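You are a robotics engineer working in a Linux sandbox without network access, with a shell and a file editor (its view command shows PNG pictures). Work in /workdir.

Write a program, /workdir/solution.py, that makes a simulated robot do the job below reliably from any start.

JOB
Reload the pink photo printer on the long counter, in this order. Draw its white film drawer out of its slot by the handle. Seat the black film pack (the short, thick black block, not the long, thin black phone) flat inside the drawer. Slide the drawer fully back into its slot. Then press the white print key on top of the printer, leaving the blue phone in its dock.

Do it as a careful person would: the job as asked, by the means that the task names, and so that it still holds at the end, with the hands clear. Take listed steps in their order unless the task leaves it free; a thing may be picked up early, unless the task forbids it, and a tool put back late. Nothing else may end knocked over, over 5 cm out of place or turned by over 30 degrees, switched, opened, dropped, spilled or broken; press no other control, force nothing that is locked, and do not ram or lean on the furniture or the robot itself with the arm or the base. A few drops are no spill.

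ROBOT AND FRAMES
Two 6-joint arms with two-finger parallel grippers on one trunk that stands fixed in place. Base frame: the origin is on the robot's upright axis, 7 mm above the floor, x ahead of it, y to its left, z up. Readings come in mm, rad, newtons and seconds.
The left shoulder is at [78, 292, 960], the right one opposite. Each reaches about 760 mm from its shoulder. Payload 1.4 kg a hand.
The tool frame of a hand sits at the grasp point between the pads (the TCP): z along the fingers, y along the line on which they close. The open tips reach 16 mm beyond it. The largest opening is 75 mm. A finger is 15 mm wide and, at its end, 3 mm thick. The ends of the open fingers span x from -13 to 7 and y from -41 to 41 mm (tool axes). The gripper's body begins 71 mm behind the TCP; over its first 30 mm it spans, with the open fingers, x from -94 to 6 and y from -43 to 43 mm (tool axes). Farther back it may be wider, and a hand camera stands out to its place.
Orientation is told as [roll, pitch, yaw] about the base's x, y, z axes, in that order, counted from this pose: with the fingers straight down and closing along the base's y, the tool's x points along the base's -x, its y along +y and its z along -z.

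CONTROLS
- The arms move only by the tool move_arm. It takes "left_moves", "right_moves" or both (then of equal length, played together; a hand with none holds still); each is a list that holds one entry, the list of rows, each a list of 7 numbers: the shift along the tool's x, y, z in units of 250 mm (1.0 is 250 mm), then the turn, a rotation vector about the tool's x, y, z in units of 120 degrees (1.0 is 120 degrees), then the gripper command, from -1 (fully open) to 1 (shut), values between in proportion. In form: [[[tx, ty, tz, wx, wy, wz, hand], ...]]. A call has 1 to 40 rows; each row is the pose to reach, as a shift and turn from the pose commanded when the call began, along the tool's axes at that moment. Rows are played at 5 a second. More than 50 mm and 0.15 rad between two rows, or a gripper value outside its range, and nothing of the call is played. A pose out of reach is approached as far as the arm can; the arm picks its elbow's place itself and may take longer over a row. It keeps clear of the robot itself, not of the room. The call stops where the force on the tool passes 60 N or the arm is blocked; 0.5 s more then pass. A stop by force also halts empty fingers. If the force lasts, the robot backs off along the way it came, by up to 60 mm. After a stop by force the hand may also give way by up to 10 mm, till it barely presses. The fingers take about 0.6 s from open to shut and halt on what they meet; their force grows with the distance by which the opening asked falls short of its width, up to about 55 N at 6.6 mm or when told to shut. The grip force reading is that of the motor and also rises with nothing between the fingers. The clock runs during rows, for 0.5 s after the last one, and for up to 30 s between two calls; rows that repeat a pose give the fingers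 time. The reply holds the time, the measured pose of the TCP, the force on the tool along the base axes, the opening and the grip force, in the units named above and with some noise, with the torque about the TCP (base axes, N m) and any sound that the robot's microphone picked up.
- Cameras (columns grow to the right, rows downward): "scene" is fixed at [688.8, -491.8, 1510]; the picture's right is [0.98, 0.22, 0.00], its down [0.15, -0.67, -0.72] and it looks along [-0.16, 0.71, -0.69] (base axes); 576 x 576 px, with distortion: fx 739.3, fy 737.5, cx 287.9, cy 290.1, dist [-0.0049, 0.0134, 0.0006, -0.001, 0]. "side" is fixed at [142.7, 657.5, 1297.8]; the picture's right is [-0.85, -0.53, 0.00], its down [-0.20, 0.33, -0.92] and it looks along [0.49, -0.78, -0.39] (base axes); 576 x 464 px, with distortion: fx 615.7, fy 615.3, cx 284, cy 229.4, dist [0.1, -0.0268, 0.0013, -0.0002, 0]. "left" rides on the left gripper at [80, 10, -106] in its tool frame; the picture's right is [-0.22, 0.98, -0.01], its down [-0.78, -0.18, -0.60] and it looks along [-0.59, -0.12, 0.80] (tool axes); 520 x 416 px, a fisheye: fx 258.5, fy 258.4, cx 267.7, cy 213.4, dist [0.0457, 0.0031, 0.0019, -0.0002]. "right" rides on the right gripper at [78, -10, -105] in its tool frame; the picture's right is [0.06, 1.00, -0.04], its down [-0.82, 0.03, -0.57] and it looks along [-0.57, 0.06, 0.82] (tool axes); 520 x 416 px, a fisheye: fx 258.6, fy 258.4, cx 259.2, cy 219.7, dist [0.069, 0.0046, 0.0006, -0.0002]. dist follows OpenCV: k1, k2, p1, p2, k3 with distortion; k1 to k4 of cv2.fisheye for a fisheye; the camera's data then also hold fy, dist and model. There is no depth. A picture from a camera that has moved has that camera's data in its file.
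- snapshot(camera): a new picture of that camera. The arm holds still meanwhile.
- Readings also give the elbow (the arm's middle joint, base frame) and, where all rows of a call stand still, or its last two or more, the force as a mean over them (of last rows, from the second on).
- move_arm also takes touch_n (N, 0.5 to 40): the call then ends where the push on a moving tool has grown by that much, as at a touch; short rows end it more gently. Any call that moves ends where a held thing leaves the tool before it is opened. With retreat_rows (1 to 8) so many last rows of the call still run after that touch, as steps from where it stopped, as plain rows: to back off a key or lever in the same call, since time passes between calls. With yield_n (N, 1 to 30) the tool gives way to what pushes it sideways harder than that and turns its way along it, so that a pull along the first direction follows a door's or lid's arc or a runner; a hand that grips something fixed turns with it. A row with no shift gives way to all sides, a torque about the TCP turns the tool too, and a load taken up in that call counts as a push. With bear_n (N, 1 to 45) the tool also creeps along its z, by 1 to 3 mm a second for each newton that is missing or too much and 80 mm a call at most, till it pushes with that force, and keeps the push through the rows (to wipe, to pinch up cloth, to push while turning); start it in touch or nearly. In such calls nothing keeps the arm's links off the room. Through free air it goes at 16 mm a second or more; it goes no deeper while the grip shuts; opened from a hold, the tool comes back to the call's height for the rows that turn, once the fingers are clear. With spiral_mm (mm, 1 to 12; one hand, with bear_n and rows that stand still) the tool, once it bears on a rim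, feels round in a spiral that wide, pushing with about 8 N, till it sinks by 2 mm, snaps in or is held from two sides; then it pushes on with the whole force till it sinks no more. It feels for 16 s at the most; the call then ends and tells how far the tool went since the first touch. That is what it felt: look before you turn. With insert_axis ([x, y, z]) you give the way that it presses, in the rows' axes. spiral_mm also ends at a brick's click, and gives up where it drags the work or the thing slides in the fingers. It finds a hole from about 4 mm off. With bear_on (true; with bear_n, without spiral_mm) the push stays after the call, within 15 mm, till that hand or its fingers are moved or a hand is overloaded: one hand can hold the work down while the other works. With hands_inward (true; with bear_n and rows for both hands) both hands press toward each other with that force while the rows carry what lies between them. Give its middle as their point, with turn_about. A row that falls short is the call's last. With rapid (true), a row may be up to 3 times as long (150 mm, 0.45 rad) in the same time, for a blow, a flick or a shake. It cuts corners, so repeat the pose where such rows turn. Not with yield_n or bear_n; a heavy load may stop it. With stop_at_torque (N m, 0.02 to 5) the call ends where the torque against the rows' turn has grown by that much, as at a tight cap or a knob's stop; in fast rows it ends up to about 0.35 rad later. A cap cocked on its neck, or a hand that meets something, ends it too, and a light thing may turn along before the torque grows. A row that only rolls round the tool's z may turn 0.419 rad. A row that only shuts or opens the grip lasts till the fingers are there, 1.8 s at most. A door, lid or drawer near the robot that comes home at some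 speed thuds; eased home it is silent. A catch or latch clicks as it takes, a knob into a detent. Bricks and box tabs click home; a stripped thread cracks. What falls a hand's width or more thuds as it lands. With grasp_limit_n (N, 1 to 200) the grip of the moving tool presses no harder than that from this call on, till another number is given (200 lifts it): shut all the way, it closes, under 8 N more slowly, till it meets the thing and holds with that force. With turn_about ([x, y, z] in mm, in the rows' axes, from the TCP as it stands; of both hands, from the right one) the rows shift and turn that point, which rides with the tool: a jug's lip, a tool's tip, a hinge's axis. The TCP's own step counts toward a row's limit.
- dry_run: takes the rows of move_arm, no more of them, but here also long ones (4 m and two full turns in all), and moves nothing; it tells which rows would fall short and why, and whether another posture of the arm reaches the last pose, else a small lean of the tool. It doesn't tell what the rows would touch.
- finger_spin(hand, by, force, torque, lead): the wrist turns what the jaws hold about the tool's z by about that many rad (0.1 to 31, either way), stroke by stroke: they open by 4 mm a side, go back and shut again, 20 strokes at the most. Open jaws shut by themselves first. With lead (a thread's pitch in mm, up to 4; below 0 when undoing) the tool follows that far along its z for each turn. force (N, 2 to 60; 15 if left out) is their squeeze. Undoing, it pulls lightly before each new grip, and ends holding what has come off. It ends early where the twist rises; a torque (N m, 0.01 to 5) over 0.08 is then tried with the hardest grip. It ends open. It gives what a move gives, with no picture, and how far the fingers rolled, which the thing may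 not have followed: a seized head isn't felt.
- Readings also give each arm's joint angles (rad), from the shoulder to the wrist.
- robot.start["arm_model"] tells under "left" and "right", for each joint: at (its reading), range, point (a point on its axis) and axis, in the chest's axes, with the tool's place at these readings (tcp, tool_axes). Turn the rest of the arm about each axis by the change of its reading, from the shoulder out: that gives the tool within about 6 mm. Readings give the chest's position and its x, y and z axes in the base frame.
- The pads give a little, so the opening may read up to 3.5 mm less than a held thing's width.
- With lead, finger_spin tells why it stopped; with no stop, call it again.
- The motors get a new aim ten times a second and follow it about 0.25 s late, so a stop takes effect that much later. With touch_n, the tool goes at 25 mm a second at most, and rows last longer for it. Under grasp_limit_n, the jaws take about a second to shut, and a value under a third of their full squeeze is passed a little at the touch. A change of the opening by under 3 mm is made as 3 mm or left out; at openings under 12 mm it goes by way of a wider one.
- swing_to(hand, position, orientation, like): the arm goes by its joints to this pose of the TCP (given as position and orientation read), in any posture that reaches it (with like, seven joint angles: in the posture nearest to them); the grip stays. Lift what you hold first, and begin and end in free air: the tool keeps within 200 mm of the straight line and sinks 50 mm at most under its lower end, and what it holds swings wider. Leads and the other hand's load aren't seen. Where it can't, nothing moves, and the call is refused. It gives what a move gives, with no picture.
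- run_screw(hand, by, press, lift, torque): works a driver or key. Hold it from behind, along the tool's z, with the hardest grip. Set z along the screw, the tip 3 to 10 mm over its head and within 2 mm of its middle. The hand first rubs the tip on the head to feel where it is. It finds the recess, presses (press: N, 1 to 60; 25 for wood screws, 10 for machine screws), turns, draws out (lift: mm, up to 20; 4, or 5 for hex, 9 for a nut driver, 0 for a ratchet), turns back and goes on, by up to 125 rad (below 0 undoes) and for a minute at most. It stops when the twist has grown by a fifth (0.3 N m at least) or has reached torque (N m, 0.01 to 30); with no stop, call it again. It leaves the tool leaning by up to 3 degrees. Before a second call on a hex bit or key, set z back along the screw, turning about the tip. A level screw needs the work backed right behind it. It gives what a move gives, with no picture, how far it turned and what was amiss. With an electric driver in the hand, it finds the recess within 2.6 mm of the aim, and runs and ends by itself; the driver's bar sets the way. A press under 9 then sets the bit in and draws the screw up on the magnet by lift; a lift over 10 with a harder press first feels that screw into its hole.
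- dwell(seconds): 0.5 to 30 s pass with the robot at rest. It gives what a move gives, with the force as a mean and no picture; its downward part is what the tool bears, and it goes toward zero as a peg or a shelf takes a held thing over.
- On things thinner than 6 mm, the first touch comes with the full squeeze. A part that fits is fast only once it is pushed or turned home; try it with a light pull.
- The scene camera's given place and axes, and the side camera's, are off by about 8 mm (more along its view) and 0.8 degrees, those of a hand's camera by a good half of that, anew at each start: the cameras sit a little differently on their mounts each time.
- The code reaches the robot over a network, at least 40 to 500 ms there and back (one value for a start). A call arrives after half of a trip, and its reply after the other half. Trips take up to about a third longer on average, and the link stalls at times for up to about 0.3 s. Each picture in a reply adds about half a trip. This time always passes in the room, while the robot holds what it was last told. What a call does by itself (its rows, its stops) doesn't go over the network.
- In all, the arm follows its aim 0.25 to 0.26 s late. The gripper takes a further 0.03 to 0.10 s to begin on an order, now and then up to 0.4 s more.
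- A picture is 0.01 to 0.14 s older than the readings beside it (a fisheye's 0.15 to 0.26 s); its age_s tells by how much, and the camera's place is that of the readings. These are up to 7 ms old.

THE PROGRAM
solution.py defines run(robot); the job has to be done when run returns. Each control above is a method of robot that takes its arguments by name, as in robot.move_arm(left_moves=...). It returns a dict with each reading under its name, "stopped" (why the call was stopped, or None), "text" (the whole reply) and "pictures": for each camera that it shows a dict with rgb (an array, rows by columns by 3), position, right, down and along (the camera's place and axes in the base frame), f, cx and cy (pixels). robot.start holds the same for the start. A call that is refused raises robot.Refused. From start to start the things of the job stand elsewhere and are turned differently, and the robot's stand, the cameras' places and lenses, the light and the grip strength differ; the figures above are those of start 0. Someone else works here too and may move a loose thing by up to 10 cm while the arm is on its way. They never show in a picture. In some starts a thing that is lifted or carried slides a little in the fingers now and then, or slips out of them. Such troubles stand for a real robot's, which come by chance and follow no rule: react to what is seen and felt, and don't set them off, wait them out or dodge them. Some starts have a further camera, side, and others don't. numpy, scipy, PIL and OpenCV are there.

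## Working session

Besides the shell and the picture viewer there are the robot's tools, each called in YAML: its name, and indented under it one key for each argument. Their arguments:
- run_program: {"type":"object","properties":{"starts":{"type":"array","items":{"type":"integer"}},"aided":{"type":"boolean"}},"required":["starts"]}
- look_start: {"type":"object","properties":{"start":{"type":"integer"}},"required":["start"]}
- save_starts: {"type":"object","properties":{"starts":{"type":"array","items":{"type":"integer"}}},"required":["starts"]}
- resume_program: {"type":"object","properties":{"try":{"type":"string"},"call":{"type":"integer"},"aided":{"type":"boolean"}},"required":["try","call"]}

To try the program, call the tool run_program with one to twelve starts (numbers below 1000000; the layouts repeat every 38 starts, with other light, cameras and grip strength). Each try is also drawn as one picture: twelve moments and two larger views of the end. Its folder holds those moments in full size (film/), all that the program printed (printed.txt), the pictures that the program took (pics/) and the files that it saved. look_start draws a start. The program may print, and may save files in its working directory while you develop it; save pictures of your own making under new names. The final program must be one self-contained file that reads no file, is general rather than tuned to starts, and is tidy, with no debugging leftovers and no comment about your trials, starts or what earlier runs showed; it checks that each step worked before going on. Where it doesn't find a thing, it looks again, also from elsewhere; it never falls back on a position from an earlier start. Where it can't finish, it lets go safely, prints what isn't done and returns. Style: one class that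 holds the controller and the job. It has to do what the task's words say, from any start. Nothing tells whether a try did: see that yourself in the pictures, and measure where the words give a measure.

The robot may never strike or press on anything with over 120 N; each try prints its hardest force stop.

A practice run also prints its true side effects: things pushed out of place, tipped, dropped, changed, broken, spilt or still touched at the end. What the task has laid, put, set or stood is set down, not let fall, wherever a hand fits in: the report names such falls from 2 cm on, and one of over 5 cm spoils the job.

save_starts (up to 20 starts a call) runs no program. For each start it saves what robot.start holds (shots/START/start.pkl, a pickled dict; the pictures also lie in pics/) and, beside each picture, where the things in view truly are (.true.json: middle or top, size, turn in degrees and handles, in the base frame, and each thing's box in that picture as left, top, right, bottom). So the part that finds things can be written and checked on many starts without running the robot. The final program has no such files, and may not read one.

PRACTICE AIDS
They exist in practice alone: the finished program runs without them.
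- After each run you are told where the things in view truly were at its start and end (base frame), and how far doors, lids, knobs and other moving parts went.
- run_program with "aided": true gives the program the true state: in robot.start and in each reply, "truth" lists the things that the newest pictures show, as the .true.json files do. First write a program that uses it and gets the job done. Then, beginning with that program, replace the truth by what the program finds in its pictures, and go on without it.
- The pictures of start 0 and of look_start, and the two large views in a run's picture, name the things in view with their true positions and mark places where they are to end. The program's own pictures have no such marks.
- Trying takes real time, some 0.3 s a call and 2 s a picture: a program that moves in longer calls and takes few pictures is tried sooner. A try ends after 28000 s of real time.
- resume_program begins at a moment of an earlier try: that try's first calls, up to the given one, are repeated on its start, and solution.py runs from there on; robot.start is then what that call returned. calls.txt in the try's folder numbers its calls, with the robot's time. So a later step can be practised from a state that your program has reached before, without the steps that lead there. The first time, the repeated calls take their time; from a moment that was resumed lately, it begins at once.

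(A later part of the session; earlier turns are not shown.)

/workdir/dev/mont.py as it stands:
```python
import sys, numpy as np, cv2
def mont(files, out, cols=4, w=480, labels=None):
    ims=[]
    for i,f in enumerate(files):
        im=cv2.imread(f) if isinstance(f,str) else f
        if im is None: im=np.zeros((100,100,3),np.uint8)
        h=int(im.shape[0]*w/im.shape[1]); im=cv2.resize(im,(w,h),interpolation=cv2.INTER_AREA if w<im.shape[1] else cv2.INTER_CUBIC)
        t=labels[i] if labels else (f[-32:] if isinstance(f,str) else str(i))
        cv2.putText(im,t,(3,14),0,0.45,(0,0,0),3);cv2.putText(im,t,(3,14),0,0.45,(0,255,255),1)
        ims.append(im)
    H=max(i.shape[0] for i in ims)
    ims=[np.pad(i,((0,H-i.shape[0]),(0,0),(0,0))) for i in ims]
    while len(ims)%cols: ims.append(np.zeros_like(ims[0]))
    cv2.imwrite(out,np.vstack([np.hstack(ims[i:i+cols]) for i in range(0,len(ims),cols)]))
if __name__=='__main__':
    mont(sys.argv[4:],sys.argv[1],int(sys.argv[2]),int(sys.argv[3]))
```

```bash
cd /workdir; cat > dev/base.py <<'E'
import numpy as np, pickle, time
from scipy.spatial.transform import Rotation as Ro
from scipy.optimize import least_squares
np.set_printoptions(precision=2,suppress=True,linewidth=200)
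DOWN=np.diag([-1.,1,-1])
def rot(v): return Ro.from_rotvec(v).as_matrix()
def rv(R): return Ro.from_matrix(R).as_rotvec()
def unit(v): return np.array(v,float)/np.linalg.norm(v)
def tool(yaw,tilt,roll=0):
    return rot([0,0,np.radians(yaw)])@rot([0,-np.radians(tilt),0])@DOWN@rot([0,0,np.radians(roll)])
class X:
    def __init__(s,robot):
        s.r=robot;s.last=robot.start;s.log=[('start',{},robot.start)]
        s.cmd={h:s.pose(h) for h in('left','right')};s.g={'left':-1.,'right':-1.};s.T={};s.note(robot.start)
    def note(s,r):
        for t in r.get('truth',[]) or []: s.T[t['name']]=t
    def pose(s,h):
        return np.array(s.last[h+'_position']),Ro.from_euler('xyz',s.last[h+'_orientation']).as_matrix()@DOWN
    def call(s,n,**k):
        r=getattr(s.r,n)(**k);s.log.append((n,k,r));s.note(r)
        if 'left_position' in r or 'right_position' in r: s.last={**s.last,**r}
        return r
    def move(s,h,p=None,R=None,w=None,step=25,hold=0,**k):
        p0,R0=s.cmd[h]
        p=p0 if p is None else np.array(p,float);R=R0 if R is None else R
        if w is not None: s.g[h]=float(1-2*w/75)
        d=R0.T@(p-p0);a=rv(R0.T@R)
        n=int(max(1,np.ceil(np.linalg.norm(d)/step),np.ceil(np.linalg.norm(a)/0.1)))
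        rows=[[*map(float,d*min(i,n)/n/250),*map(float,a*min(i,n)/n/np.radians(120)),s.g[h]] for i in range(1,n+1+hold)]
        r=s.call('move_arm',**{h+'_moves':[rows]},**k)
        s.cmd[h]=(p,R);q,Q=s.pose(h)
        print(len(s.log)-1,'t',r['time_s'],h,'to',p,'err',q-p,np.degrees(rv(Q@R.T)),'F',r[h+'_ft_force'],'w',r[h+'_gripper_width'],r[h+'_finger_force'],r['stopped'],list(r['pictures']))
        return r
    def snap(s,c): return s.call('snapshot',camera=c)
    def save(s): pickle.dump(s.log,open('log.pkl','wb'))
E
cat dev/base.py - > solution.py <<'E'
def run(robot):
    x=X(robot)
    try:
        print(robot.start.keys(), robot.start['truth'])
        H=np.array(x.T['film drawer']['handles'][0])
        r=x.move('left',[480,150,1000],tool(0,15)); print(r['text'],r.keys())
        r=x.snap('left'); print(r['text'],r.keys())
        r=x.call('dry_run',left_moves=[[[-1.5,0,0,0,0,0,-1]]]);print(r)
        x.move('left',[600,110,960],tool(0,35))
        x.snap('left')
        x.move('left',[640,110,900],tool(0,40),w=40)
        x.snap('left')
        x.move('left',[640,110,900],tool(-17,50,80),w=20)
        x.snap('left');x.snap('scene');x.snap('side')
        x.move('left',[640,110,900],tool(-17,50,0),w=0,hold=3)
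        x.snap('left');x.snap('scene');x.snap('side')
        r=x.move('left',[640,110,900],tool(-17,50,-100),w=20);print(r['text'])
        x.snap('left');x.snap('scene');x.snap('side')
        r=x.call('dwell',seconds=1);print(r['text'])
    finally:
        x.save()
E
```

```text
(no output)
```

run_program:
  starts: [9]
  aided: true

```text
start 9: the program ran to its end; ended at 26 s after 20 calls; force stops 0; side effects: none; picture: runs/002_start9/film.png
truly, at the start (base frame, mm): film drawer middle [774.0, 106.0, 817.0], slid to 0.0 (shut 0.0, open 110.0); film pack middle [661.0, -94.0, 809.0], turned -71.0 degrees; photo printer print key middle [753.0, 59.0, 864.0], slid to -0.0 (shut 0.0, open 3.0); mobile phone middle [595.0, -316.0, 805.0], turned 71.0 degrees; card pouch middle [583.0, -446.0, 801.0], turned 94.0 degrees; card pouch middle [591.0, -576.0, 801.0], turned 94.0 degrees; filament printer switch middle [752.0, -551.0, 851.0], slid to 0.0 (shut 0.0, open 12.0); printer bed middle [837.0, -375.0, 860.0], slid to 0.0 (shut -50.0, open 65.0)
truly, at the end (base frame, mm): film drawer middle [774.0, 106.0, 817.0], slid to 0.0 (shut 0.0, open 110.0); film pack middle [661.0, -94.0, 809.0], turned -71.0 degrees; photo printer print key middle [753.0, 59.0, 864.0], slid to -0.0 (shut 0.0, open 3.0); mobile phone middle [830.0, 132.0, 867.0], turned 93.0 degrees; photo printer middle [822.0, 71.0, 833.0], turned -87.0 degrees; mobile phone middle [595.0, -316.0, 805.0], turned 71.0 degrees; card pouch middle [583.0, -446.0, 801.0], turned 94.0 degrees; card pouch middle [591.0, -576.0, 801.0], turned 94.0 degrees; charging pad middle [856.0, 379.0, 807.0], turned -127.0 degrees; photo printer cord middle [1008.0, 91.0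, 827.0]; second counter top drawer middle [720.0, -137.0, 609.0], slid to 0.0 (shut 0.0, open 448.0); trip form middle [562.0, 514.0, 800.0], its own corners [[625.0, 626.0, 800.0], [478.0, 612.0, 800.0], [498.0, 403.0, 800.0], [645.0, 417.0, 801.0]], 100% lying open; charging pad cord middle [1002.0, 325.0, 810.0]; filament printer switch middle [752.0, -551.0, 851.0], slid to 0.0 (shut 0.0, open 12.0); printer bed middle [837.0, -375.0, 860.0], slid to 0.0 (shut -50.0, open 65.0)
truly, parts that move: film drawer slides from 0 (shut) to 110 (open) mm: 0 at the start, 0 to 0 on the way, 0 at the end; photo printer print key slides from 0 (shut) to 3 (open) mm: -0 at the start, -0 to -0 on the way, -0 at the end; filament printer switch slides from 0 (shut) to 12 (open) mm: 0 at the start, 0 to 0 on the way, 0 at the end; printer bed slides from -50 (shut) to 65 (open) mm: 0 at the start, 0 to 0 on the way, 0 at the end; second counter top drawer slides from 0 (shut) to 448 (open) mm: 0 at the start, 0 to 0 on the way, 0 at the end
es_open': 1.0}, {'name': 'filament printer switch', 'centre': [752.0, -551.0, 851.0], 'handles': [[752.0, -551.0, 853.0]], 'moves': 'slides', 'axis': [0.06, -1.0, 0.0], 'now': 0.0, 'shut_open': [0.0, 12.0]}, {'name': 'printer bed', 'centre': [837.0, -375.0, 860.0], 'moves': 'slides', 'axis': [1.0, 0.06, 0.0], 'now': 0.0, 'shut_open': [-50.0, 65.0]}], 'pictures': {}}
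4 t 4.8 left to [600. 110. 960.] err [-0.8  1.2  3.4] [-0.33 -0.12  0.06] F [7.8, -2.0, 3.3] w 75.0 0.0 None []
6 t 6.7 left to [640. 110. 900.] err [-1.2 -1.7  4.2] [-0.44 -0.28 -0.08] F [8.3, -3.2, 1.2] w 40.0 0.0 None []
8 t 11.2 left to [640. 110. 900.] err [-0.7  0.5 -9.4] [0.4  0.8  0.32] F [0.9, -0.5, -1.3] w 20.0 0.1 None []
12 t 16.4 left to [640. 110. 900.] err [-0.1 -1.1  4.5] [ 0.61 -0.63 -0.07] F [-7.3, 3.0, 0.7] w 0.0 45.8 None []
16 t 22.7 left to [640. 110. 900.] err [ -1.4  -1.5 -10. ] [ 0.52  0.78 -0.28] F [7.0, -2.2, -1.0] w 20.0 0.0 None []
time_s: 22.7
left_position: [638.6, 108.5, 890.0]
left_orientation: [-0.85, 0.127, 1.384]
left_ft_force: [7.0, -2.2, -1.0]
left_ft_torque: [0.06, 0.09, -0.06]
left_gripper_width: 20.0
left_finger_force: 0.0
left_joint angles: [0.236, 0.74, 0.0, 1.534, 0.01, 1.525, 1.698]
left_elbow: [252.8, 254.1, 1155.1]
right_position: [397.5, -299.5, 884.4]
right_orientation: [-0.007, -0.002, 0.009]
right_ft_force: [-0.5, -0.4, 1.2]
right_ft_torque: [0.04, 0.02, 0.01]
right_gripper_width: 75.0
right_finger_force: 0.0
right_joint angles: [0.005, 0.468, 0.0, 1.63, 1.044, 1.578, -0.003]
right_elbow: [198.8, -299.0, 1195.9]
left joints allow a turn about the tool's z of: [3.84, -0.349]
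chest position: [0.0, -0.1, 960.0]
chest axes: [[1.0, 0.0, 0.0], [0.0, 1.0, 0.0], [0.0, 0.0, 1.0]]
time_s: 25.6
left_position: [638.5, 108.5, 889.9]
left_orientation: [-0.85, 0.127, 1.384]
left_ft_force: [5.0, -2.3, -2.2]
left_mean force: [5.31, -1.47, -1.01]
left_ft_torque: [0.0, 0.04, 0.01]
left_gripper_width: 20.0
left_finger_force: 0.1
left_joint angles: [0.236, 0.74, 0.0, 1.534, 0.01, 1.524, 1.698]
left_elbow: [252.8, 254.1, 1155.1]
right_position: [397.5, -299.5, 884.4]
right_orientation: [-0.007, -0.002, 0.009]
right_ft_force: [0.2, 0.4, -0.4]
right_mean force: [-0.08, -0.11, 0.03]
right_ft_torque: [0.01, -0.02, 0.04]
right_gripper_width: 75.0
right_finger_force: 0.0
right_joint angles: [0.005, 0.468, 0.0, 1.63, 1.044, 1.578, -0.003]
right_elbow: [198.8, -299.0, 1195.9]
chest position: [0.0, -0.1, 960.0]
chest axes: [[1.0, 0.0, 0.0], [0.0, 1.0, 0.0], [0.0, 0.0, 1.0]]
```

```bash
cd /workdir; ls runs runs/002_start9 runs/002_start9/*/; cat runs/002_start9/calls.txt | cut -c1-200; python3 - <<'E'
import pickle
L=pickle.load(open('runs/002_start9/log.pkl','rb'))
for n,k,r in L[1:4]:
    print(n,[a for a in r.keys()]); 
    if n!='move_arm': print(r['text'])
for t in L[7][2]['truth']: print(t)
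print(L[1][2]['left_position'])
E
python3 dev/mont.py view/a.png 3 640 runs/002_start9/pics/*left.png
```

```text
runs:
002_start9

runs/002_start9:
calls.txt
film
film.png
log.pkl
pics
printed.txt
solution.py

runs/002_start9/film/:
00_0s.png
01_5s.png
02_5s.png
03_11s.png
04_12s.png
05_12s.png
06_17s.png
07_17s.png
08_23s.png
09_23s.png
10_23s.png
11_26s.png

runs/002_start9/pics/:
000_left.json
000_left.png
000_right.json
000_right.png
000_scene.json
000_scene.png
000_side.json
000_side.png
002_left.json
002_left.png
005_left.json
005_left.png
008_left.json
008_left.png
011_left.json
011_left.png
012_scene.json
012_scene.png
013_side.json
013_side.png
015_left.json
015_left.png
016_scene.json
016_scene.png
017_side.json
017_side.png
020_left.json
020_left.png
021_scene.json
021_scene.png
022_side.json
022_side.png
1 2.3 s move_arm
2 2.5 s snapshot
3 2.9 s dry_run
4 4.8 s move_arm
5 5.0 s snapshot
6 6.7 s move_arm
7 7.0 s snapshot
8 11.2 s move_arm
9 11.5 s snapshot
10 11.8 s snapshot
11 12.2 s snapshot
12 16.4 s move_arm
13 16.7 s snapshot
14 17.0 s snapshot
15 17.4 s snapshot
16 22.7 s move_arm
17 22.9 s snapshot
18 23.3 s snapshot
19 23.8 s snapshot
20 25.6 s dwell
move_arm ['stopped', 'text', 'time_s', 'left_position', 'left_orientation', 'left_ft_force', 'left_ft_torque', 'left_gripper_width', 'left_finger_force', 'left_joint angles', 'left_elbow', 'right_position', 'right_orientation', 'right_ft_force', 'right_ft_torque', 'right_gripper_width', 'right_finger_force', 'right_joint angles', 'right_elbow', "left joints allow a turn about the tool's z of", 'chest position', 'chest axes', 'truth', 'pictures']
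snapshot ['stopped', 'text', 'taken', 'truth', 'pictures']
taken
dry_run ['stopped', 'text', 'left hand would fall short', 'truth', 'pictures']
left hand would fall short: row 1 (row 1: joint 4 at its end (1 is at the shoulder); short by 360.0 mm and 0.0 rad; no clear posture reaches the last pose from here)
{'name': 'film drawer', 'centre': [774.0, 106.0, 817.0], 'handles': [[700.0, 103.0, 824.0]], 'moves': 'slides', 'axis': [-1.0, -0.05, 0.0], 'now': 0.0, 'shut_open': [0.0, 110.0]}
{'name': 'film pack', 'centre': [661.0, -94.0, 809.0], 'size': [64.0, 92.0, 18.0], 'yaw': -71.0, 'tilt': 0, 'foot_top_z': [800.0, 818.0]}
{'name': 'film drawer', 'top': [778.0, 107.0, 813.0], 'size': [90.0, 108.0], 'yaw': -87.0}
{'name': 'photo printer print key', 'centre': [753.0, 59.0, 864.0], 'handles': [[753.0, 59.0, 866.0]], 'moves': 'slides', 'axis': [0.0, 0.0, -1.0], 'now': -0.0, 'shut_open': [0.0, 3.0]}
{'name': 'mobile phone', 'centre': [830.0, 132.0, 867.0], 'size': [72.0, 148.0, 9.0], 'yaw': 93.0, 'tilt': 0, 'foot_top_z': [862.0, 871.0]}
{'name': 'photo printer', 'centre': [822.0, 71.0, 833.0], 'size': [215.0, 200.0, 66.0], 'yaw': -87.0, 'tilt': 0, 'foot_top_z': [800.0, 866.0]}
{'name': 'mobile phone', 'centre': [595.0, -316.0, 805.0], 'size': [72.0, 148.0, 9.0], 'yaw': 71.0, 'tilt': 0, 'foot_top_z': [800.0, 809.0]}
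{'name': 'card pouch', 'centre': [583.0, -446.0, 801.0], 'size': [96.0, 68.0, 1.0], 'yaw': 94.0, 'tilt': 0, 'foot_top_z': [800.0, 801.0]}
{'name': 'card pouch', 'centre': [591.0, -576.0, 801.0], 'size': [96.0, 68.0, 1.0], 'yaw': 94.0, 'tilt': 0, 'foot_top_z': [800.0, 801.0]}
{'name': 'charging pad', 'centre': [856.0, 379.0, 807.0], 'size': [100.0, 100.0, 14.0], 'yaw': -127.0, 'tilt': 0, 'foot_top_z': [800.0, 814.0]}
{'name': 'photo printer cord', 'centre': [1008.0, 91.0, 827.0], 'corners': [[922.0, 114.0, 815.0], [1088.0, 66.0, 855.0], [1088.0, 66.0, 855.0], [922.0, 114.0, 815.0]], 'top_z': 855.0}
{'name': 'second counter top drawer', 'centre': [720.0, -137.0, 609.0], 'handles': [[468.0, -153.0, 646.0]], 'moves': 'slides', 'axis': [-1.0, -0.06, 0.0], 'now': 0.0, 'shut_open': [0.0, 448.0]}
{'name': 'trip form', 'centre': [562.0, 514.0, 800.0], 'corners': [[478.0, 612.0, 800.0], [498.0, 403.0, 800.0], [645.0, 417.0, 801.0], [625.0, 626.0, 800.0]], 'top_z': 801.0, 'own_corners': [[625.0, 626.0, 800.0], [478.0, 612.0, 800.0], [498.0, 403.0, 800.0], [645.0, 417.0, 801.0]], 'lies_open': 1.0}
{'name': 'filament printer switch', 'centre': [752.0, -551.0, 851.0], 'handles': [[752.0, -551.0, 853.0]], 'moves': 'slides', 'axis': [0.06, -1.0, 0.0], 'now': 0.0, 'shut_open': [0.0, 12.0]}
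{'name': 'charging pad cord', 'centre': [1002.0, 325.0, 810.0], 'corners': [[897.0, 348.0, 807.0], [1077.0, 309.0, 813.0], [1075.0, 314.0, 837.0], [897.0, 348.0, 807.0]], 'top_z': 855.0}
{'name': 'printer bed', 'centre': [837.0, -375.0, 860.0], 'moves': 'slides', 'axis': [1.0, 0.06, 0.0], 'now': 0.0, 'shut_open': [-50.0, 65.0]}
[478.0, 147.2, 1004.0]
```

View /workdir/view/a.png

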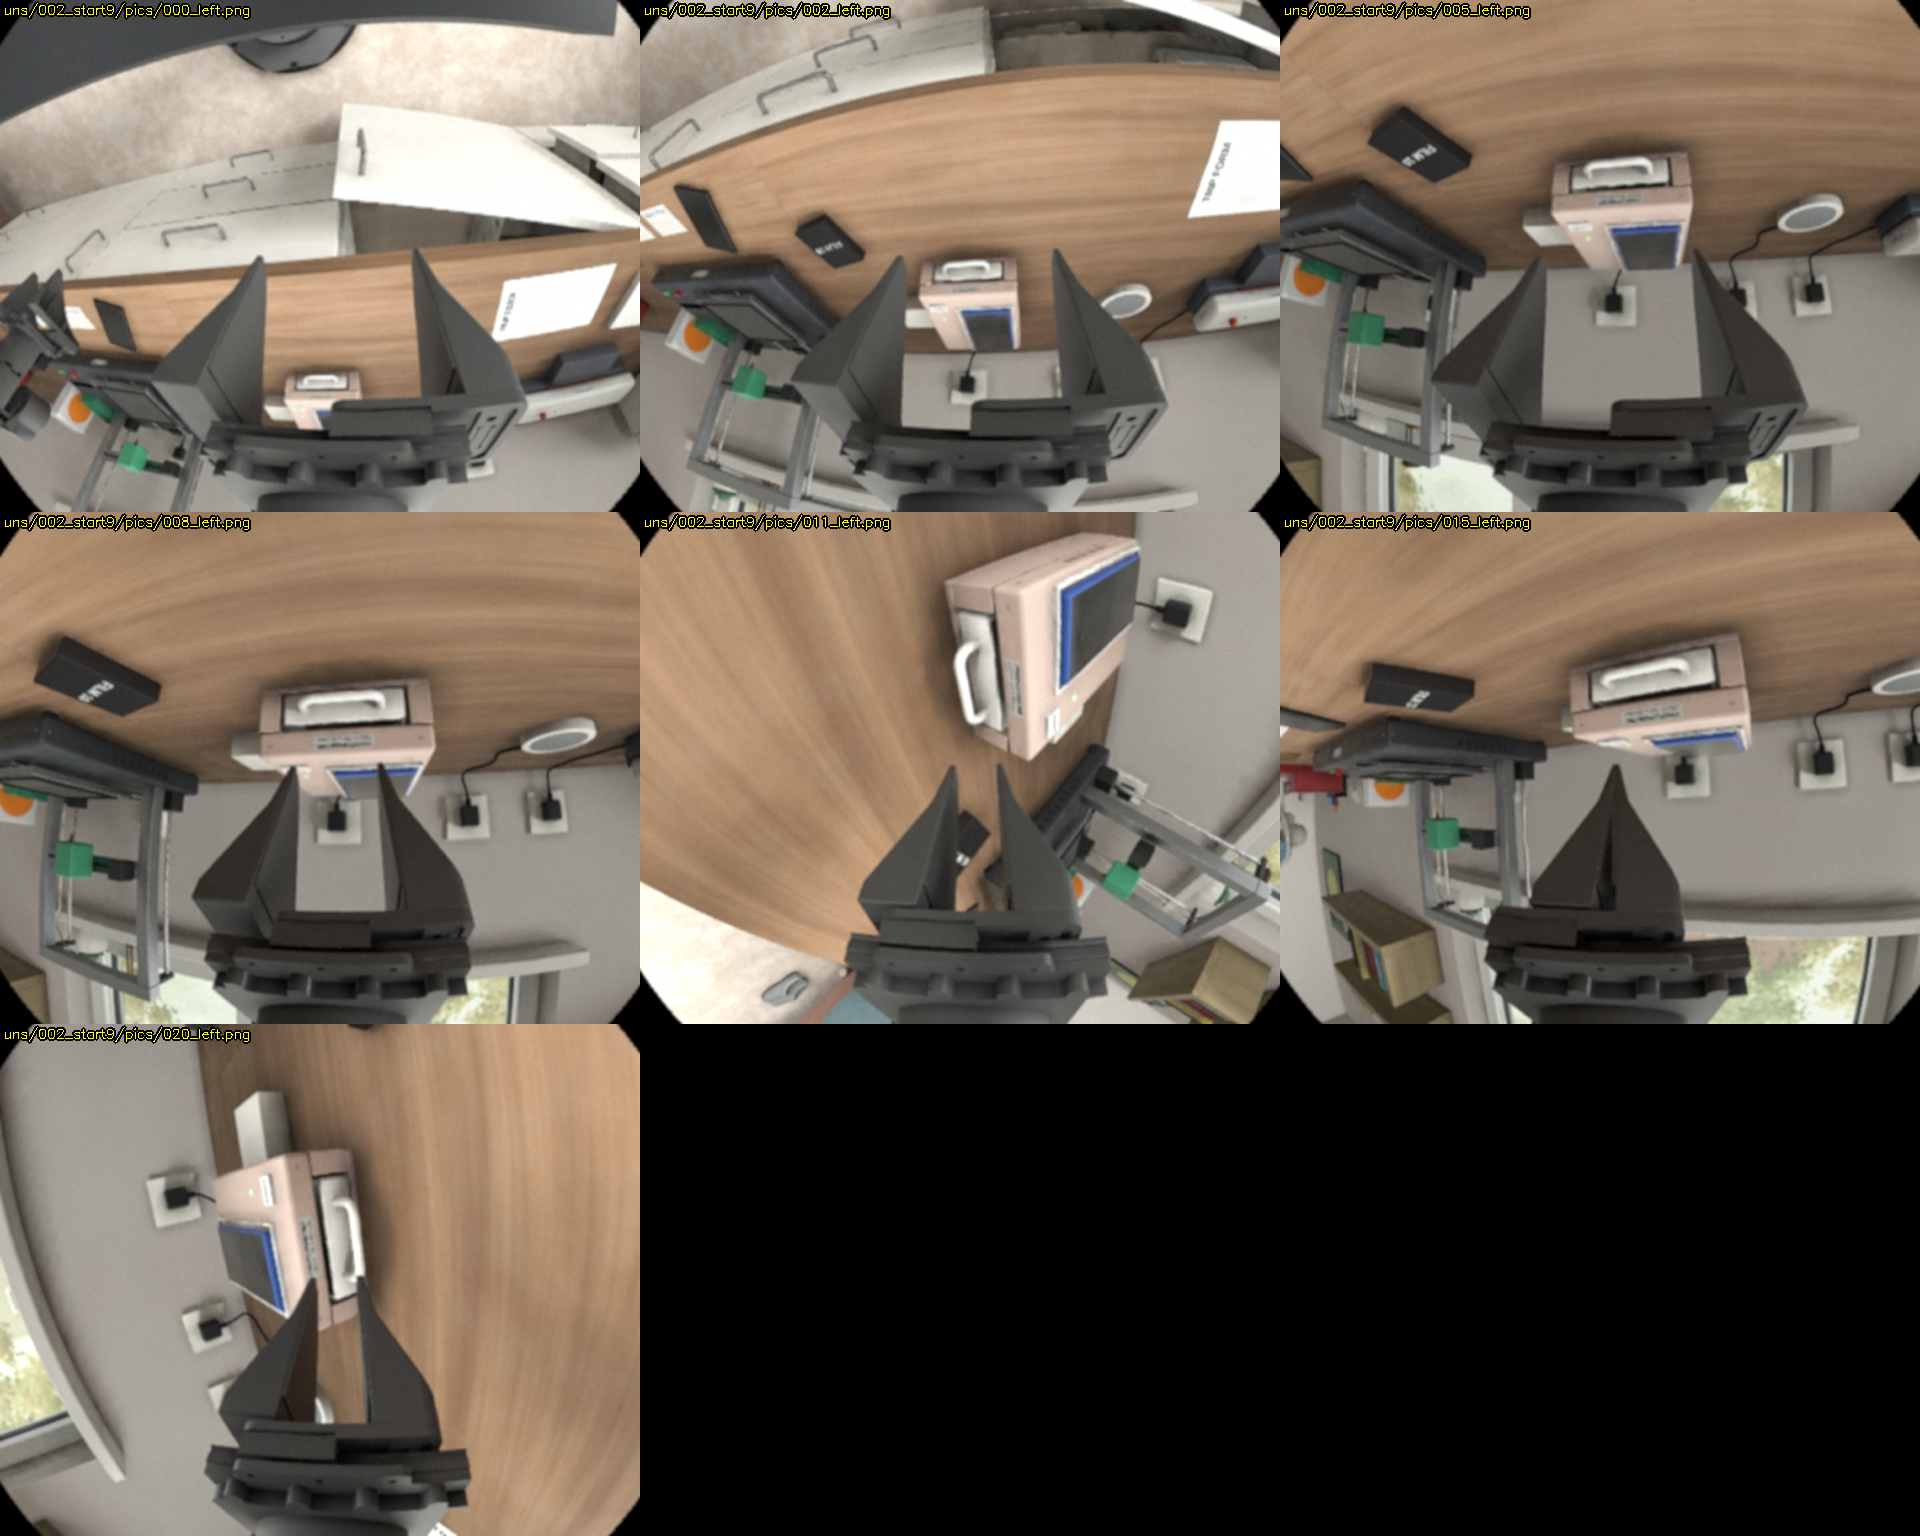

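```bash
cd /workdir; cat > dev/lib0.py <<'E'
import sys; sys.path.insert(0,'/workdir/dev')
from base import *
import cv2
from mont import mont
def camR(p): return np.array([p['right'],p['down'],p['along']]).T
def projc(p,Q):
    x,y,z=Q[...,0],Q[...,1],Q[...,2];k=p['dist']
    if p['model']=='fisheye':
        r=np.hypot(x,y)+1e-9;t=np.arctan2(r,z);t2=t*t
        s=t*(1+t2*(k[0]+t2*(k[1]+t2*(k[2]+t2*k[3]))))/r;u,v=x*s,y*s
    else:
        x=x/z;y=y/z;r=x*x+y*y;s=1+r*(k[0]+r*(k[1]+r*k[4]))
        u=x*s+2*k[2]*x*y+k[3]*(r+2*x*x);v=y*s+k[2]*(r+2*y*y)+2*k[3]*x*y
    return np.stack([p['f']*u+p['cx'],p['fy']*v+p['cy']],-1)
def proj(p,P,c=None,R=None):
    c=p['position'] if c is None else c;R=camR(p) if R is None else R
    return projc(p,(P-c)@R)
def boxedges(lo,hi):
    E=[]
    for a in range(3):
        b,c=(a+1)%3,(a+2)%3
        for u in (lo[b],hi[b]):
            for v in (lo[c],hi[c]):
                p=np.zeros((2,3));p[:,a]=lo[a],hi[a];p[:,b]=u;p[:,c]=v;E.append(p)
    return E
def printer_truth(truths):
    T=[t for t in truths]
    d=[t for t in T if t['name']=='film drawer' and 'handles' in t][0]
    yaw=np.arctan2(-d['axis'][1],-d['axis'][0]);R=rot([0,0,yaw])
    o=(np.array(d['centre'])+R@[-54+d['now'],0,-17]+np.array(d['handles'][0])+R@[20+d['now'],0,-24])/2
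    return o,R
def draw(p,edges,o,Rm,c=None,R=None,S=3,col=(0,255,0),im=None):
    if im is None: im=cv2.resize(p['rgb'][...,::-1],None,fx=S,fy=S,interpolation=cv2.INTER_CUBIC)
    for e in edges:
        P=np.linspace(e[0],e[1],12)@Rm.T+o;uv=(proj(p,P,c,R)+.5)*S-.5
        cv2.polylines(im,[np.round(uv*16).astype(np.int32)],False,col,1,cv2.LINE_AA,4)
    return im
E
python3 - <<'E'
import sys; sys.path.insert(0,'/workdir/dev')
from lib0 import *
L=pickle.load(open('runs/002_start9/log.pkl','rb'))
o,R=printer_truth(L[0][2]['truth']);print(o)
E=boxedges([0,-70,0],[200,70,62])+boxedges([37,-13,62],[185,59,71])+[np.array([[-20,-30,24],[-20,30,24.]])]
ims=[]
for n,k,r in L[1:]:
    if 'left_position' in r: last=r
    for c,p in r['pictures'].items():
        im=draw(p,E,o,R,S=2)
        Rt=Ro.from_euler('xyz',last['left_orientation']).as_matrix()@DOWN;w=last['left_gripper_width']/2
        im=draw(p,boxedges([-7,w,0],[7,w+3,16])+boxedges([-7,-w-3,0],[7,-w,16])+(boxedges([-94,-43,-101],[6,43,-71]) if c!='left' else []),np.array(last['left_position']),Rt,S=2,col=(0,0,255),im=im)
        ims.append(im)
mont([ims[i] for i in (1,2,3,5,8,11)],'view/a.png',3,660)
E
```

```text
[720.02 103.65 800.  ]
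```

View /workdir/view/a.png

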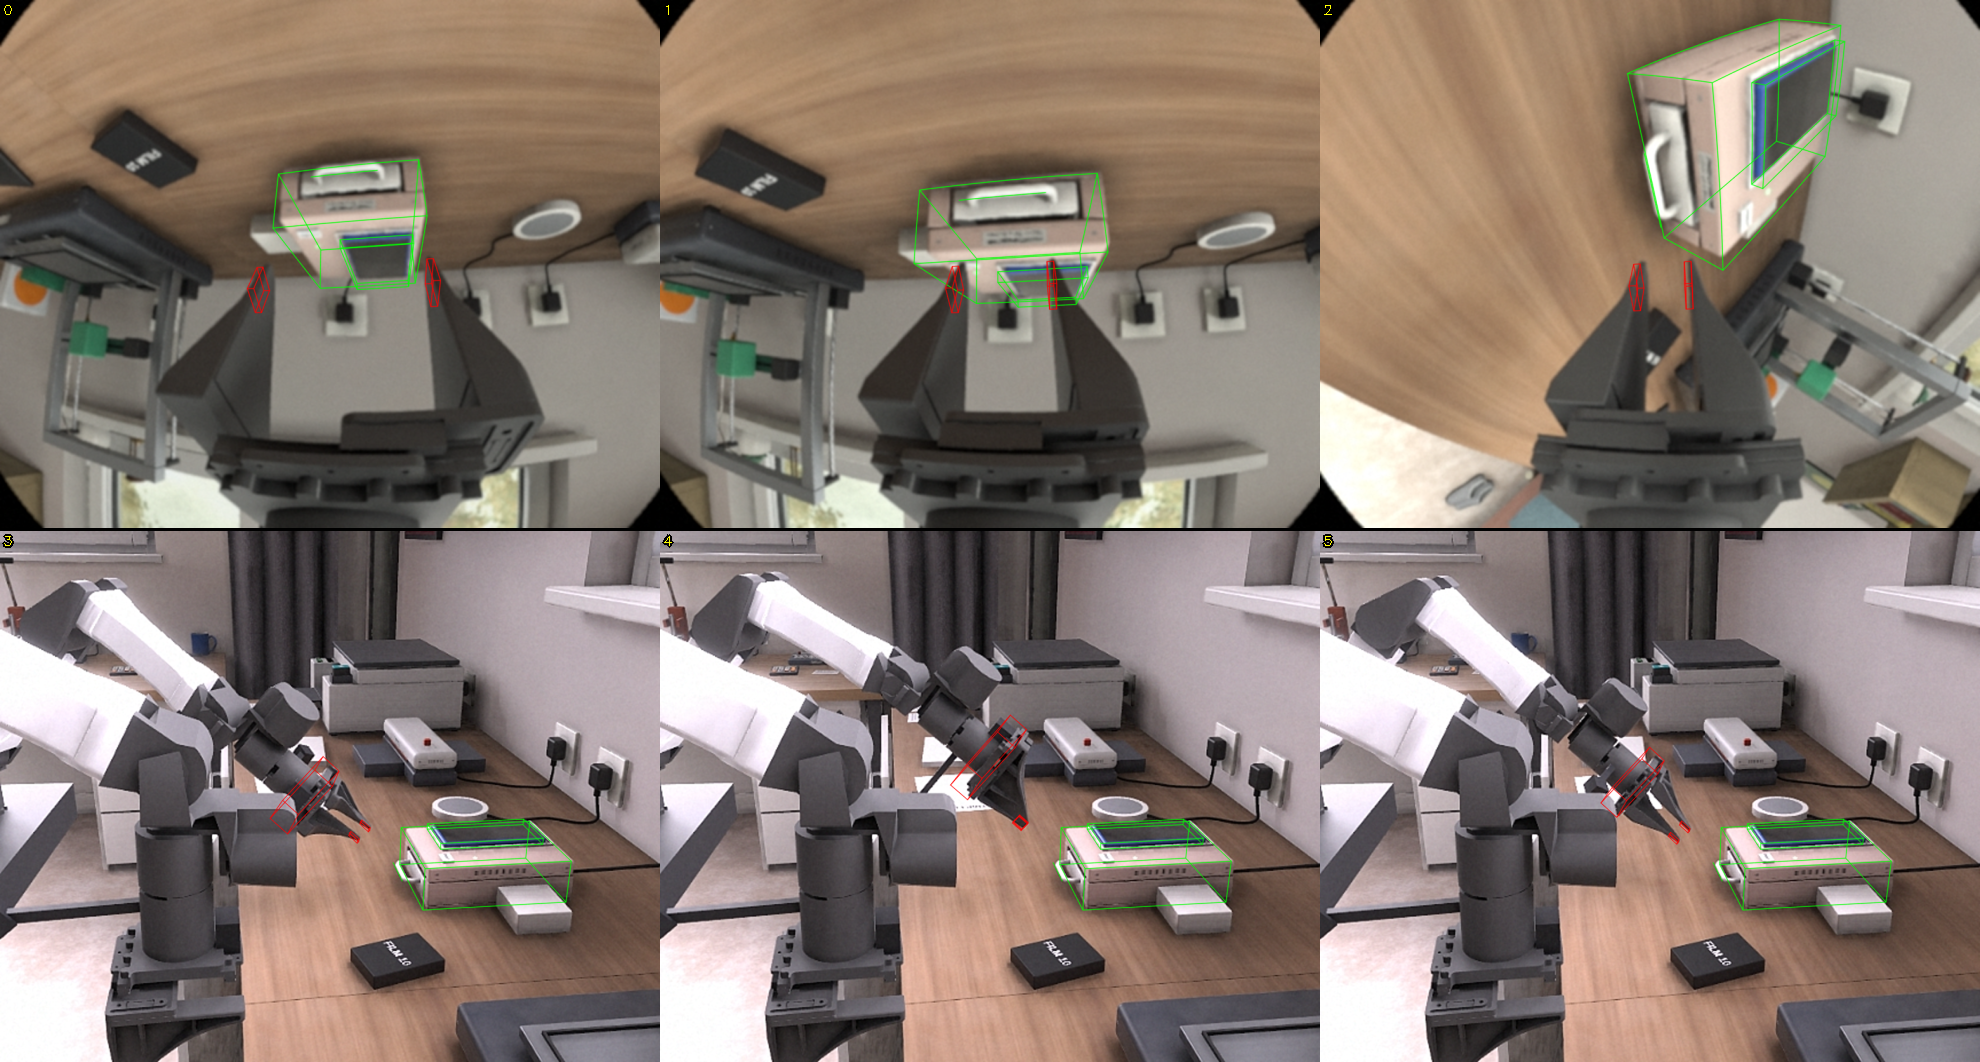

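```bash
cd /workdir; cat >> dev/base.py <<'E'
    def go(s,h,p,R,w=None,tol=1.5,n=6,**k):
        p=np.array(p,float)
        r=s.move(h,p,R,w,**k)
        for i in range(n):
            q,Q=s.pose(h)
            if np.linalg.norm(q-p)<tol: break
            r=s.move(h,s.cmd[h][0]+p-q,R)
        return r
def frame(z,y):
    z=unit(z);y=unit(y-z*(z@y));return np.array([np.cross(y,z),y,z]).T
E
cat dev/base.py - > solution.py <<'E'
def run(robot):
    x=X(robot)
    try:
        d=[t for t in robot.start['truth'] if t['name']=='film drawer' and 'handles' in t][0]
        H=np.array(d['handles'][0]);ax=-unit(d['axis']);lat=np.cross([0,0,1],ax);up=np.array([0,0,1.])
        yaw=np.degrees(np.arctan2(ax[1],ax[0]))
        z=tool(-12,47)[:,2];R=frame(z,np.cross(z,lat))
        if R[1,0]<0: R=R@np.diag([-1,-1,1.])
        x.move('left',[480,150,1000],tool(0,15))
        x.go('left',H-50*z,R,w=24);x.snap('left')
        x.go('left',H-22*z,R);x.snap('left')
        x.go('left',H-6*z,R,step=8);x.snap('left');x.snap('side')
        x.move('left',w=0,hold=4);x.snap('left')
        r=x.move('left',x.cmd['left'][0]-ax*40,step=5,yield_n=8);print(r['text']);x.snap('left')
        r=x.move('left',x.cmd['left'][0]-ax*60,step=5);x.snap('left')
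        r=x.move('left',x.cmd['left'][0]-ax*20,step=3,touch_n=10);print(r['text']);x.snap('left');x.snap('side');x.snap('scene')
        x.cmd['left']=x.pose('left')
        x.move('left',w=24,hold=3)
        x.move('left',x.cmd['left'][0]-40*z);x.snap('left')
        o=H+20*ax-24*up
        x.move('left',x.cmd['left'][0]+50*up);x.snap('left')
        x.move('left',o-50*ax+80*up-20*lat,tool(-15,40,80),w=75);x.snap('left')
        x.move('left',o-50*ax+120*up,tool(-15,40,30));x.snap('left')
        x.move('left',o-50*ax+140*up,tool(yaw,42));x.snap('left')
        x.move('left',o-60*ax+100*up,tool(yaw,42));x.snap('left')
        x.move('left',o-60*ax+70*up,tool(yaw,42));x.snap('left')
        x.move('left',o-50*ax+100*up,tool(-15,42,-50));x.snap('left')
        x.move('left',o-50*ax+90*up+20*lat,tool(-15,42,-100));x.snap('left')
        x.move('left',[450,300,1000],tool(0,15));x.snap('left');x.snap('side');x.snap('scene')
        x.move('right',[400,-280,1000],tool(0,0))
        x.move('right',[560,-60,950],tool(35,25));x.snap('right')
        x.move('right',[630,30,900],tool(45,42));x.snap('right')
    finally:
        x.save()
E
```

```text
(no output)
```

run_program:
  starts: [9,2]
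  aided: true

```text
start 9: the program ran to its end; ended at 62 s after 56 calls; force stops 0; side effects: none; picture: runs/003_start9/film.png
truly, at the start (base frame, mm): film drawer middle [774.0, 106.0, 817.0], slid to 0.0 (shut 0.0, open 110.0); film pack middle [661.0, -94.0, 809.0], turned -71.0 degrees; photo printer print key middle [753.0, 59.0, 864.0], slid to -0.0 (shut 0.0, open 3.0); mobile phone middle [595.0, -316.0, 805.0], turned 71.0 degrees; card pouch middle [583.0, -446.0, 801.0], turned 94.0 degrees; card pouch middle [591.0, -576.0, 801.0], turned 94.0 degrees; filament printer switch middle [752.0, -551.0, 851.0], slid to 0.0 (shut 0.0, open 12.0); printer bed middle [837.0, -375.0, 860.0], slid to 0.0 (shut -50.0, open 65.0)
truly, at the end (base frame, mm): film drawer middle [665.0, 103.0, 817.0], slid to 108.9 (shut 0.0, open 110.0); film pack middle [661.0, -94.0, 809.0], turned -71.0 degrees; film drawer top [669.0, 103.0, 813.0], turned -88.0 degrees; photo printer print key middle [753.0, 60.0, 864.0], slid to -0.0 (shut 0.0, open 3.0); mobile phone middle [830.0, 132.0, 867.0], turned 93.0 degrees; photo printer middle [822.0, 72.0, 833.0], turned -88.0 degrees; mobile phone middle [595.0, -316.0, 805.0], turned 71.0 degrees; charging pad middle [856.0, 379.0, 807.0], turned -127.0 degrees; second counter top drawer middle [720.0, -137.0, 609.0], slid to 0.0 (shut 0.0, open 448.0); trip form middle [562.0, 514.0, 800.0], its own corners [[625.0, 626.0, 800.0], [478.0, 612.0, 800.0], [498.0, 403.0, 800.0], [645.0, 417.0, 801.0]], 100% lying open; photo printer cord middle [1009.0, 90.0, 827.0]; charging pad cord middle [1002.0, 325.0, 810.0]; printer bed middle [837.0, -375.0, 860.0], slid to 0.0 (shut -50.0, open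 65.0)
truly, parts that move: film drawer slides from 0 (shut) to 110 (open) mm: 0 at the start, 0 to 108.9 on the way, 108.9 at the end; photo printer print key slides from 0 (shut) to 3 (open) mm: -0 at the start, -0 to -0 on the way, -0 at the end; filament printer switch slides from 0 (shut) to 12 (open) mm: 0 at the start, 0 to 0 on the way, 0 at the end; printer bed slides from -50 (shut) to 65 (open) mm: 0 at the start, 0 to 0 on the way, 0 at the end; second counter top drawer slides from 0 (shut) to 448 (open) mm: 0 at the start, 0 to 0 on the way, 0 at the end; print head slides from -65 (shut) to 80 (open) mm: 0 at the start, 0 to 0 on the way, 0 at the end; printer gantry slides from 0 (shut) to 66 (open) mm: 0.1 at the start, 0.1 to 0.1 on the way, 0.1 at the end
tion: [587.4, 97.6, 827.0]
left_orientation: [0.857, -0.14, -1.67]
left_ft_force: [5.9, -1.9, 0.0]
left_ft_torque: [-0.04, 0.06, -0.12]
left_gripper_width: 6.1
left_finger_force: 60.2
left_joint angles: [0.501, 0.771, 0.0, 1.723, -0.197, 1.784, -1.203]
left_elbow: [239.0, 202.0, 1149.0]
right_position: [397.5, -299.5, 884.4]
right_orientation: [-0.007, -0.002, 0.009]
right_ft_force: [0.5, 0.5, -0.5]
right_ft_torque: [-0.01, -0.01, -0.01]
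right_gripper_width: 75.0
right_finger_force: 0.1
right_joint angles: [0.005, 0.468, 0.0, 1.63, 1.044, 1.578, -0.003]
right_elbow: [198.8, -299.0, 1195.9]
left joints allow a turn about the tool's z of: [0.873, -3.316]
chest position: [0.0, -0.1, 960.0]
chest axes: [[1.0, 0.0, 0.0], [0.0, 1.0, 0.0], [0.0, 0.0, 1.0]]
29 t 33.5 left to [587.4  97.6 827. ] err [-5.9 -0.4 -5.1] [0.38 1.56 0.18] F [4.6, -1.4, -1.4] w 24.1 0.1 None []
30 t 34.6 left to [558.79 103.68 854.28] err [-7.99 -0.68 -9.78] [0.63 2.39 0.18] F [5.6, -2.9, -2.8] w 24.1 0.1 None []
32 t 36.3 left to [558.79 103.68 904.28] err [-10.09   0.82 -15.18] [1.11 3.2  0.13] F [1.4, 0.7, -2.7] w 24.1 0.0 None []
34 t 38.4 left to [671.04  81.53 880.  ] err [-9.54 -0.53 -2.  ] [0.64 1.56 0.64] F [-7.2, 2.7, 0.5] w 74.9 0.0 None []
36 t 40.9 left to [670.04 101.5  920.  ] err [-11.04  -7.3  -20.4 ] [ 11.24  -0.67 -12.98] F [-3.1, 0.1, 0.5] w 74.9 0.1 None []
38 t 43.2 left to [670.04 101.5  940.  ] err [-13.74  -7.6  -30.1 ] [ 18.36   0.28 -28.18] F [-3.3, 1.9, 0.5] w 74.9 0.1 None []
40 t 44.7 left to [660.05 101.   900.  ] err [-12.95   7.7  -39.9 ] [ 18.54   1.55 -27.8 ] F [15.6, -6.8, 0.0] w 74.9 0.0 None []
42 t 46.2 left to [660.05 101.   870.  ] err [ -8.05  16.3  -25.8 ] [ 18.39   0.37 -27.46] F [4.4, -1.5, 1.9] w 74.9 0.0 None []
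44 t 48.8 left to [670.04 101.5  900.  ] err [-12.64   4.2  -26.5 ] [ 20.51  -0.92 -28.98] F [-5.0, 0.8, 1.0] w 74.9 0.1 None []
46 t 51.7 left to [669.04 121.48 890.  ] err [  1.96   0.52 -24.7 ] [ 20.09  -1.3  -29.25] F [10.9, -2.7, -0.7] w 74.8 0.1 None []
48 t 53.6 left to [ 450.  300. 1000.] err [ 192.7 -126.2  -80.7] [-21.14 -11.37  26.83] F [-1.1, -0.3, 2.0] w 74.9 0.1 None []
52 t 56.5 right to [ 400. -280. 1000.] err [-0.5 -1.7  0.9] [-0.17 -0.29  0.11] F [-8.3, -1.2, -4.6] w 75.0 0.2 None []
53 t 59.6 right to [560. -60. 950.] err [-12.8 -22.9   9.4] [-0.67  1.22 -3.73] F [-3.6, -0.5, 0.4] w 75.0 0.0 None []
55 t 61.5 right to [630.  30. 900.] err [-35.6 -51.6  21.3] [-3.87  5.69 -6.61] F [-0.4, 0.4, 0.2] w 75.0 0.0 None []

start 2: the program ran to its end; ended at 65 s after 50 calls; force stops 0; side effects: none; picture: runs/003_start2/film.png
truly, at the start (base frame, mm): film drawer middle [783.0, 101.0, 815.0], slid to 0.0 (shut 0.0, open 110.0); film pack middle [683.0, -98.0, 807.0], turned 96.0 degrees; photo printer print key middle [761.0, 54.0, 862.0], slid to -0.0 (shut 0.0, open 3.0)
truly, at the end (base frame, mm): film drawer middle [678.0, 103.0, 815.0], slid to 104.8 (shut 0.0, open 110.0); film pack middle [683.0, -98.0, 807.0], turned 96.0 degrees; film drawer top [682.0, 103.0, 811.0], turned -90.0 degrees; photo printer print key middle [760.0, 58.0, 862.0], slid to -0.0 (shut 0.0, open 3.0); trip form middle [576.0, 512.0, 799.0], its own corners [[641.0, 623.0, 798.0], [494.0, 611.0, 799.0], [511.0, 401.0, 798.0], [659.0, 413.0, 799.0]], 100% lying open; photo printer middle [830.0, 67.0, 831.0], turned -90.0 degrees; mobile phone middle [839.0, 127.0, 865.0], turned 91.0 degrees; mobile phone middle [596.0, -329.0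, 803.0], turned 74.0 degrees; second counter top drawer middle [725.0, -142.0, 607.0], slid to 0.0 (shut 0.0, open 448.0); charging pad middle [874.0, 344.0, 805.0], turned -142.0 degrees; card pouch middle [583.0, -449.0, 799.0], turned 93.0 degrees; laminator switch middle [849.0, 570.0, 876.0], slid to 0.0 (shut 0.0, open 12.0); printer bed middle [839.0, -382.0, 858.0], slid to 0.0 (shut -50.0, open 65.0)
truly, parts that move: film drawer slides from 0 (shut) to 110 (open) mm: 0 at the start, 0 to 110 on the way, 104.8 at the end; photo printer print key slides from 0 (shut) to 3 (open) mm: -0 at the start, -0 to -0 on the way, -0 at the end; second counter top drawer slides from 0 (shut) to 448 (open) mm: 0 at the start, 0 to 0 on the way, 0 at the end; laminator switch slides from 0 (shut) to 12 (open) mm: 0 at the start, 0 to 0 on the way, 0 at the end; printer bed slides from -50 (shut) to 65 (open) mm: 0 at the start, 0 to 0 on the way, 0 at the end
: [596.9, 92.6, 828.8]
left_orientation: [0.875, -0.112, -1.7]
left_ft_force: [7.7, -2.8, 1.6]
left_ft_torque: [0.33, 0.11, -0.31]
left_gripper_width: 6.2
left_finger_force: 58.3
left_joint angles: [0.501, 0.798, 0.0, 1.679, -0.195, 1.785, -1.244]
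left_elbow: [242.9, 198.8, 1144.1]
right_position: [255.9, -98.5, 1025.7]
right_orientation: [0.003, -0.01, 0.002]
right_ft_force: [-0.3, -0.1, 0.2]
right_ft_torque: [0.0, 0.01, 0.02]
right_gripper_width: 74.9
right_finger_force: 0.1
right_joint angles: [0.702, 0.162, 0.0, 1.464, 1.504, 1.576, 0.7]
right_elbow: [108.0, -259.9, 1221.0]
left joints allow a turn about the tool's z of: [0.873, -3.316]
chest position: [0.1, 0.0, 959.9]
chest axes: [[1.0, 0.0, 0.0], [0.0, 1.0, 0.0], [0.0, 0.0, 1.0]]
23 t 30.1 left to [596.9  92.6 828.8] err [-1.8  1.3 -1.9] [-0.95  0.23  1.19] F [4.2, -1.1, 0.2] w 24.0 0.0 None []
24 t 31.3 left to [568.29  98.68 856.08] err [-10.79   2.82 -17.78] [-0.32  3.7   1.23] F [5.2, -3.6, -2.7] w 24.2 0.1 None []
26 t 33.0 left to [568.29  98.68 906.08] err [-11.79   4.82 -22.18] [0.09 4.34 1.33] F [-0.2, 0.1, -3.2] w 24.2 0.0 None []
28 t 35.5 left to [678.82  76.82 878.  ] err [-12.22   5.98 -12.1 ] [-0.39  2.88  2.09] F [-13.2, 6.1, 0.5] w 74.6 0.4 None []
30 t 37.8 left to [678.02  96.8  918.  ] err [-10.42  -5.   -36.2 ] [ 16.33  -1.9  -20.42] F [-2.9, 0.6, 0.3] w 74.6 0.0 None []
32 t 40.8 left to [678.02  96.8  938.  ] err [-15.32  -6.9  -46.6 ] [ 16.11  -0.77 -20.52] F [-0.1, 0.2, -1.2] w 74.6 0.1 None []
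34 t 42.5 left to [668.03  96.4  898.  ] err [ -7.73   1.3  -40.8 ] [ 15.88  -1.95 -20.17] F [12.5, -5.8, 1.0] w 74.6 0.0 None []
36 t 44.3 left to [668.03  96.4  868.  ] err [  3.47   6.6  -22.6 ] [ 15.44  -4.75 -19.9 ] F [9.1, -4.1, 2.7] w 74.6 0.3 None []
38 t 47.2 left to [678.02  96.8  898.  ] err [ -9.12   0.4  -36.3 ] [ 16.44  -1.66 -20.21] F [-10.8, 3.2, 0.0] w 74.6 0.0 None []
40 t 50.4 left to [677.22 116.78 888.  ] err [  6.58  -3.88 -23.5 ] [ 16.    -4.31 -20.31] F [-1.1, -1.7, 2.0] w 74.4 0.1 None []
42 t 55.0 left to [ 450.  300. 1000.] err [67.  29.7 11.4] [ 15.56  -0.58 -20.27] F [-7.0, -0.3, -4.5] w 74.6 0.0 None []
46 t 59.2 right to [ 400. -280. 1000.] err [ 1.9 -0.5  1.4] [-0.29 -1.32 -0.18] F [-6.4, 0.1, -3.8] w 74.9 0.1 None []
47 t 62.4 right to [560. -60. 950.] err [-13.8 -21.1   9. ] [-0.66  1.1  -3.75] F [-4.9, -1.3, -1.2] w 74.9 0.0 None []
49 t 64.5 right to [630.  30. 900.] err [-37.3 -51.5  21.7] [-3.76  6.   -6.68] F [-1.7, -1.3, 1.3] w 74.9 0.1 None []
```

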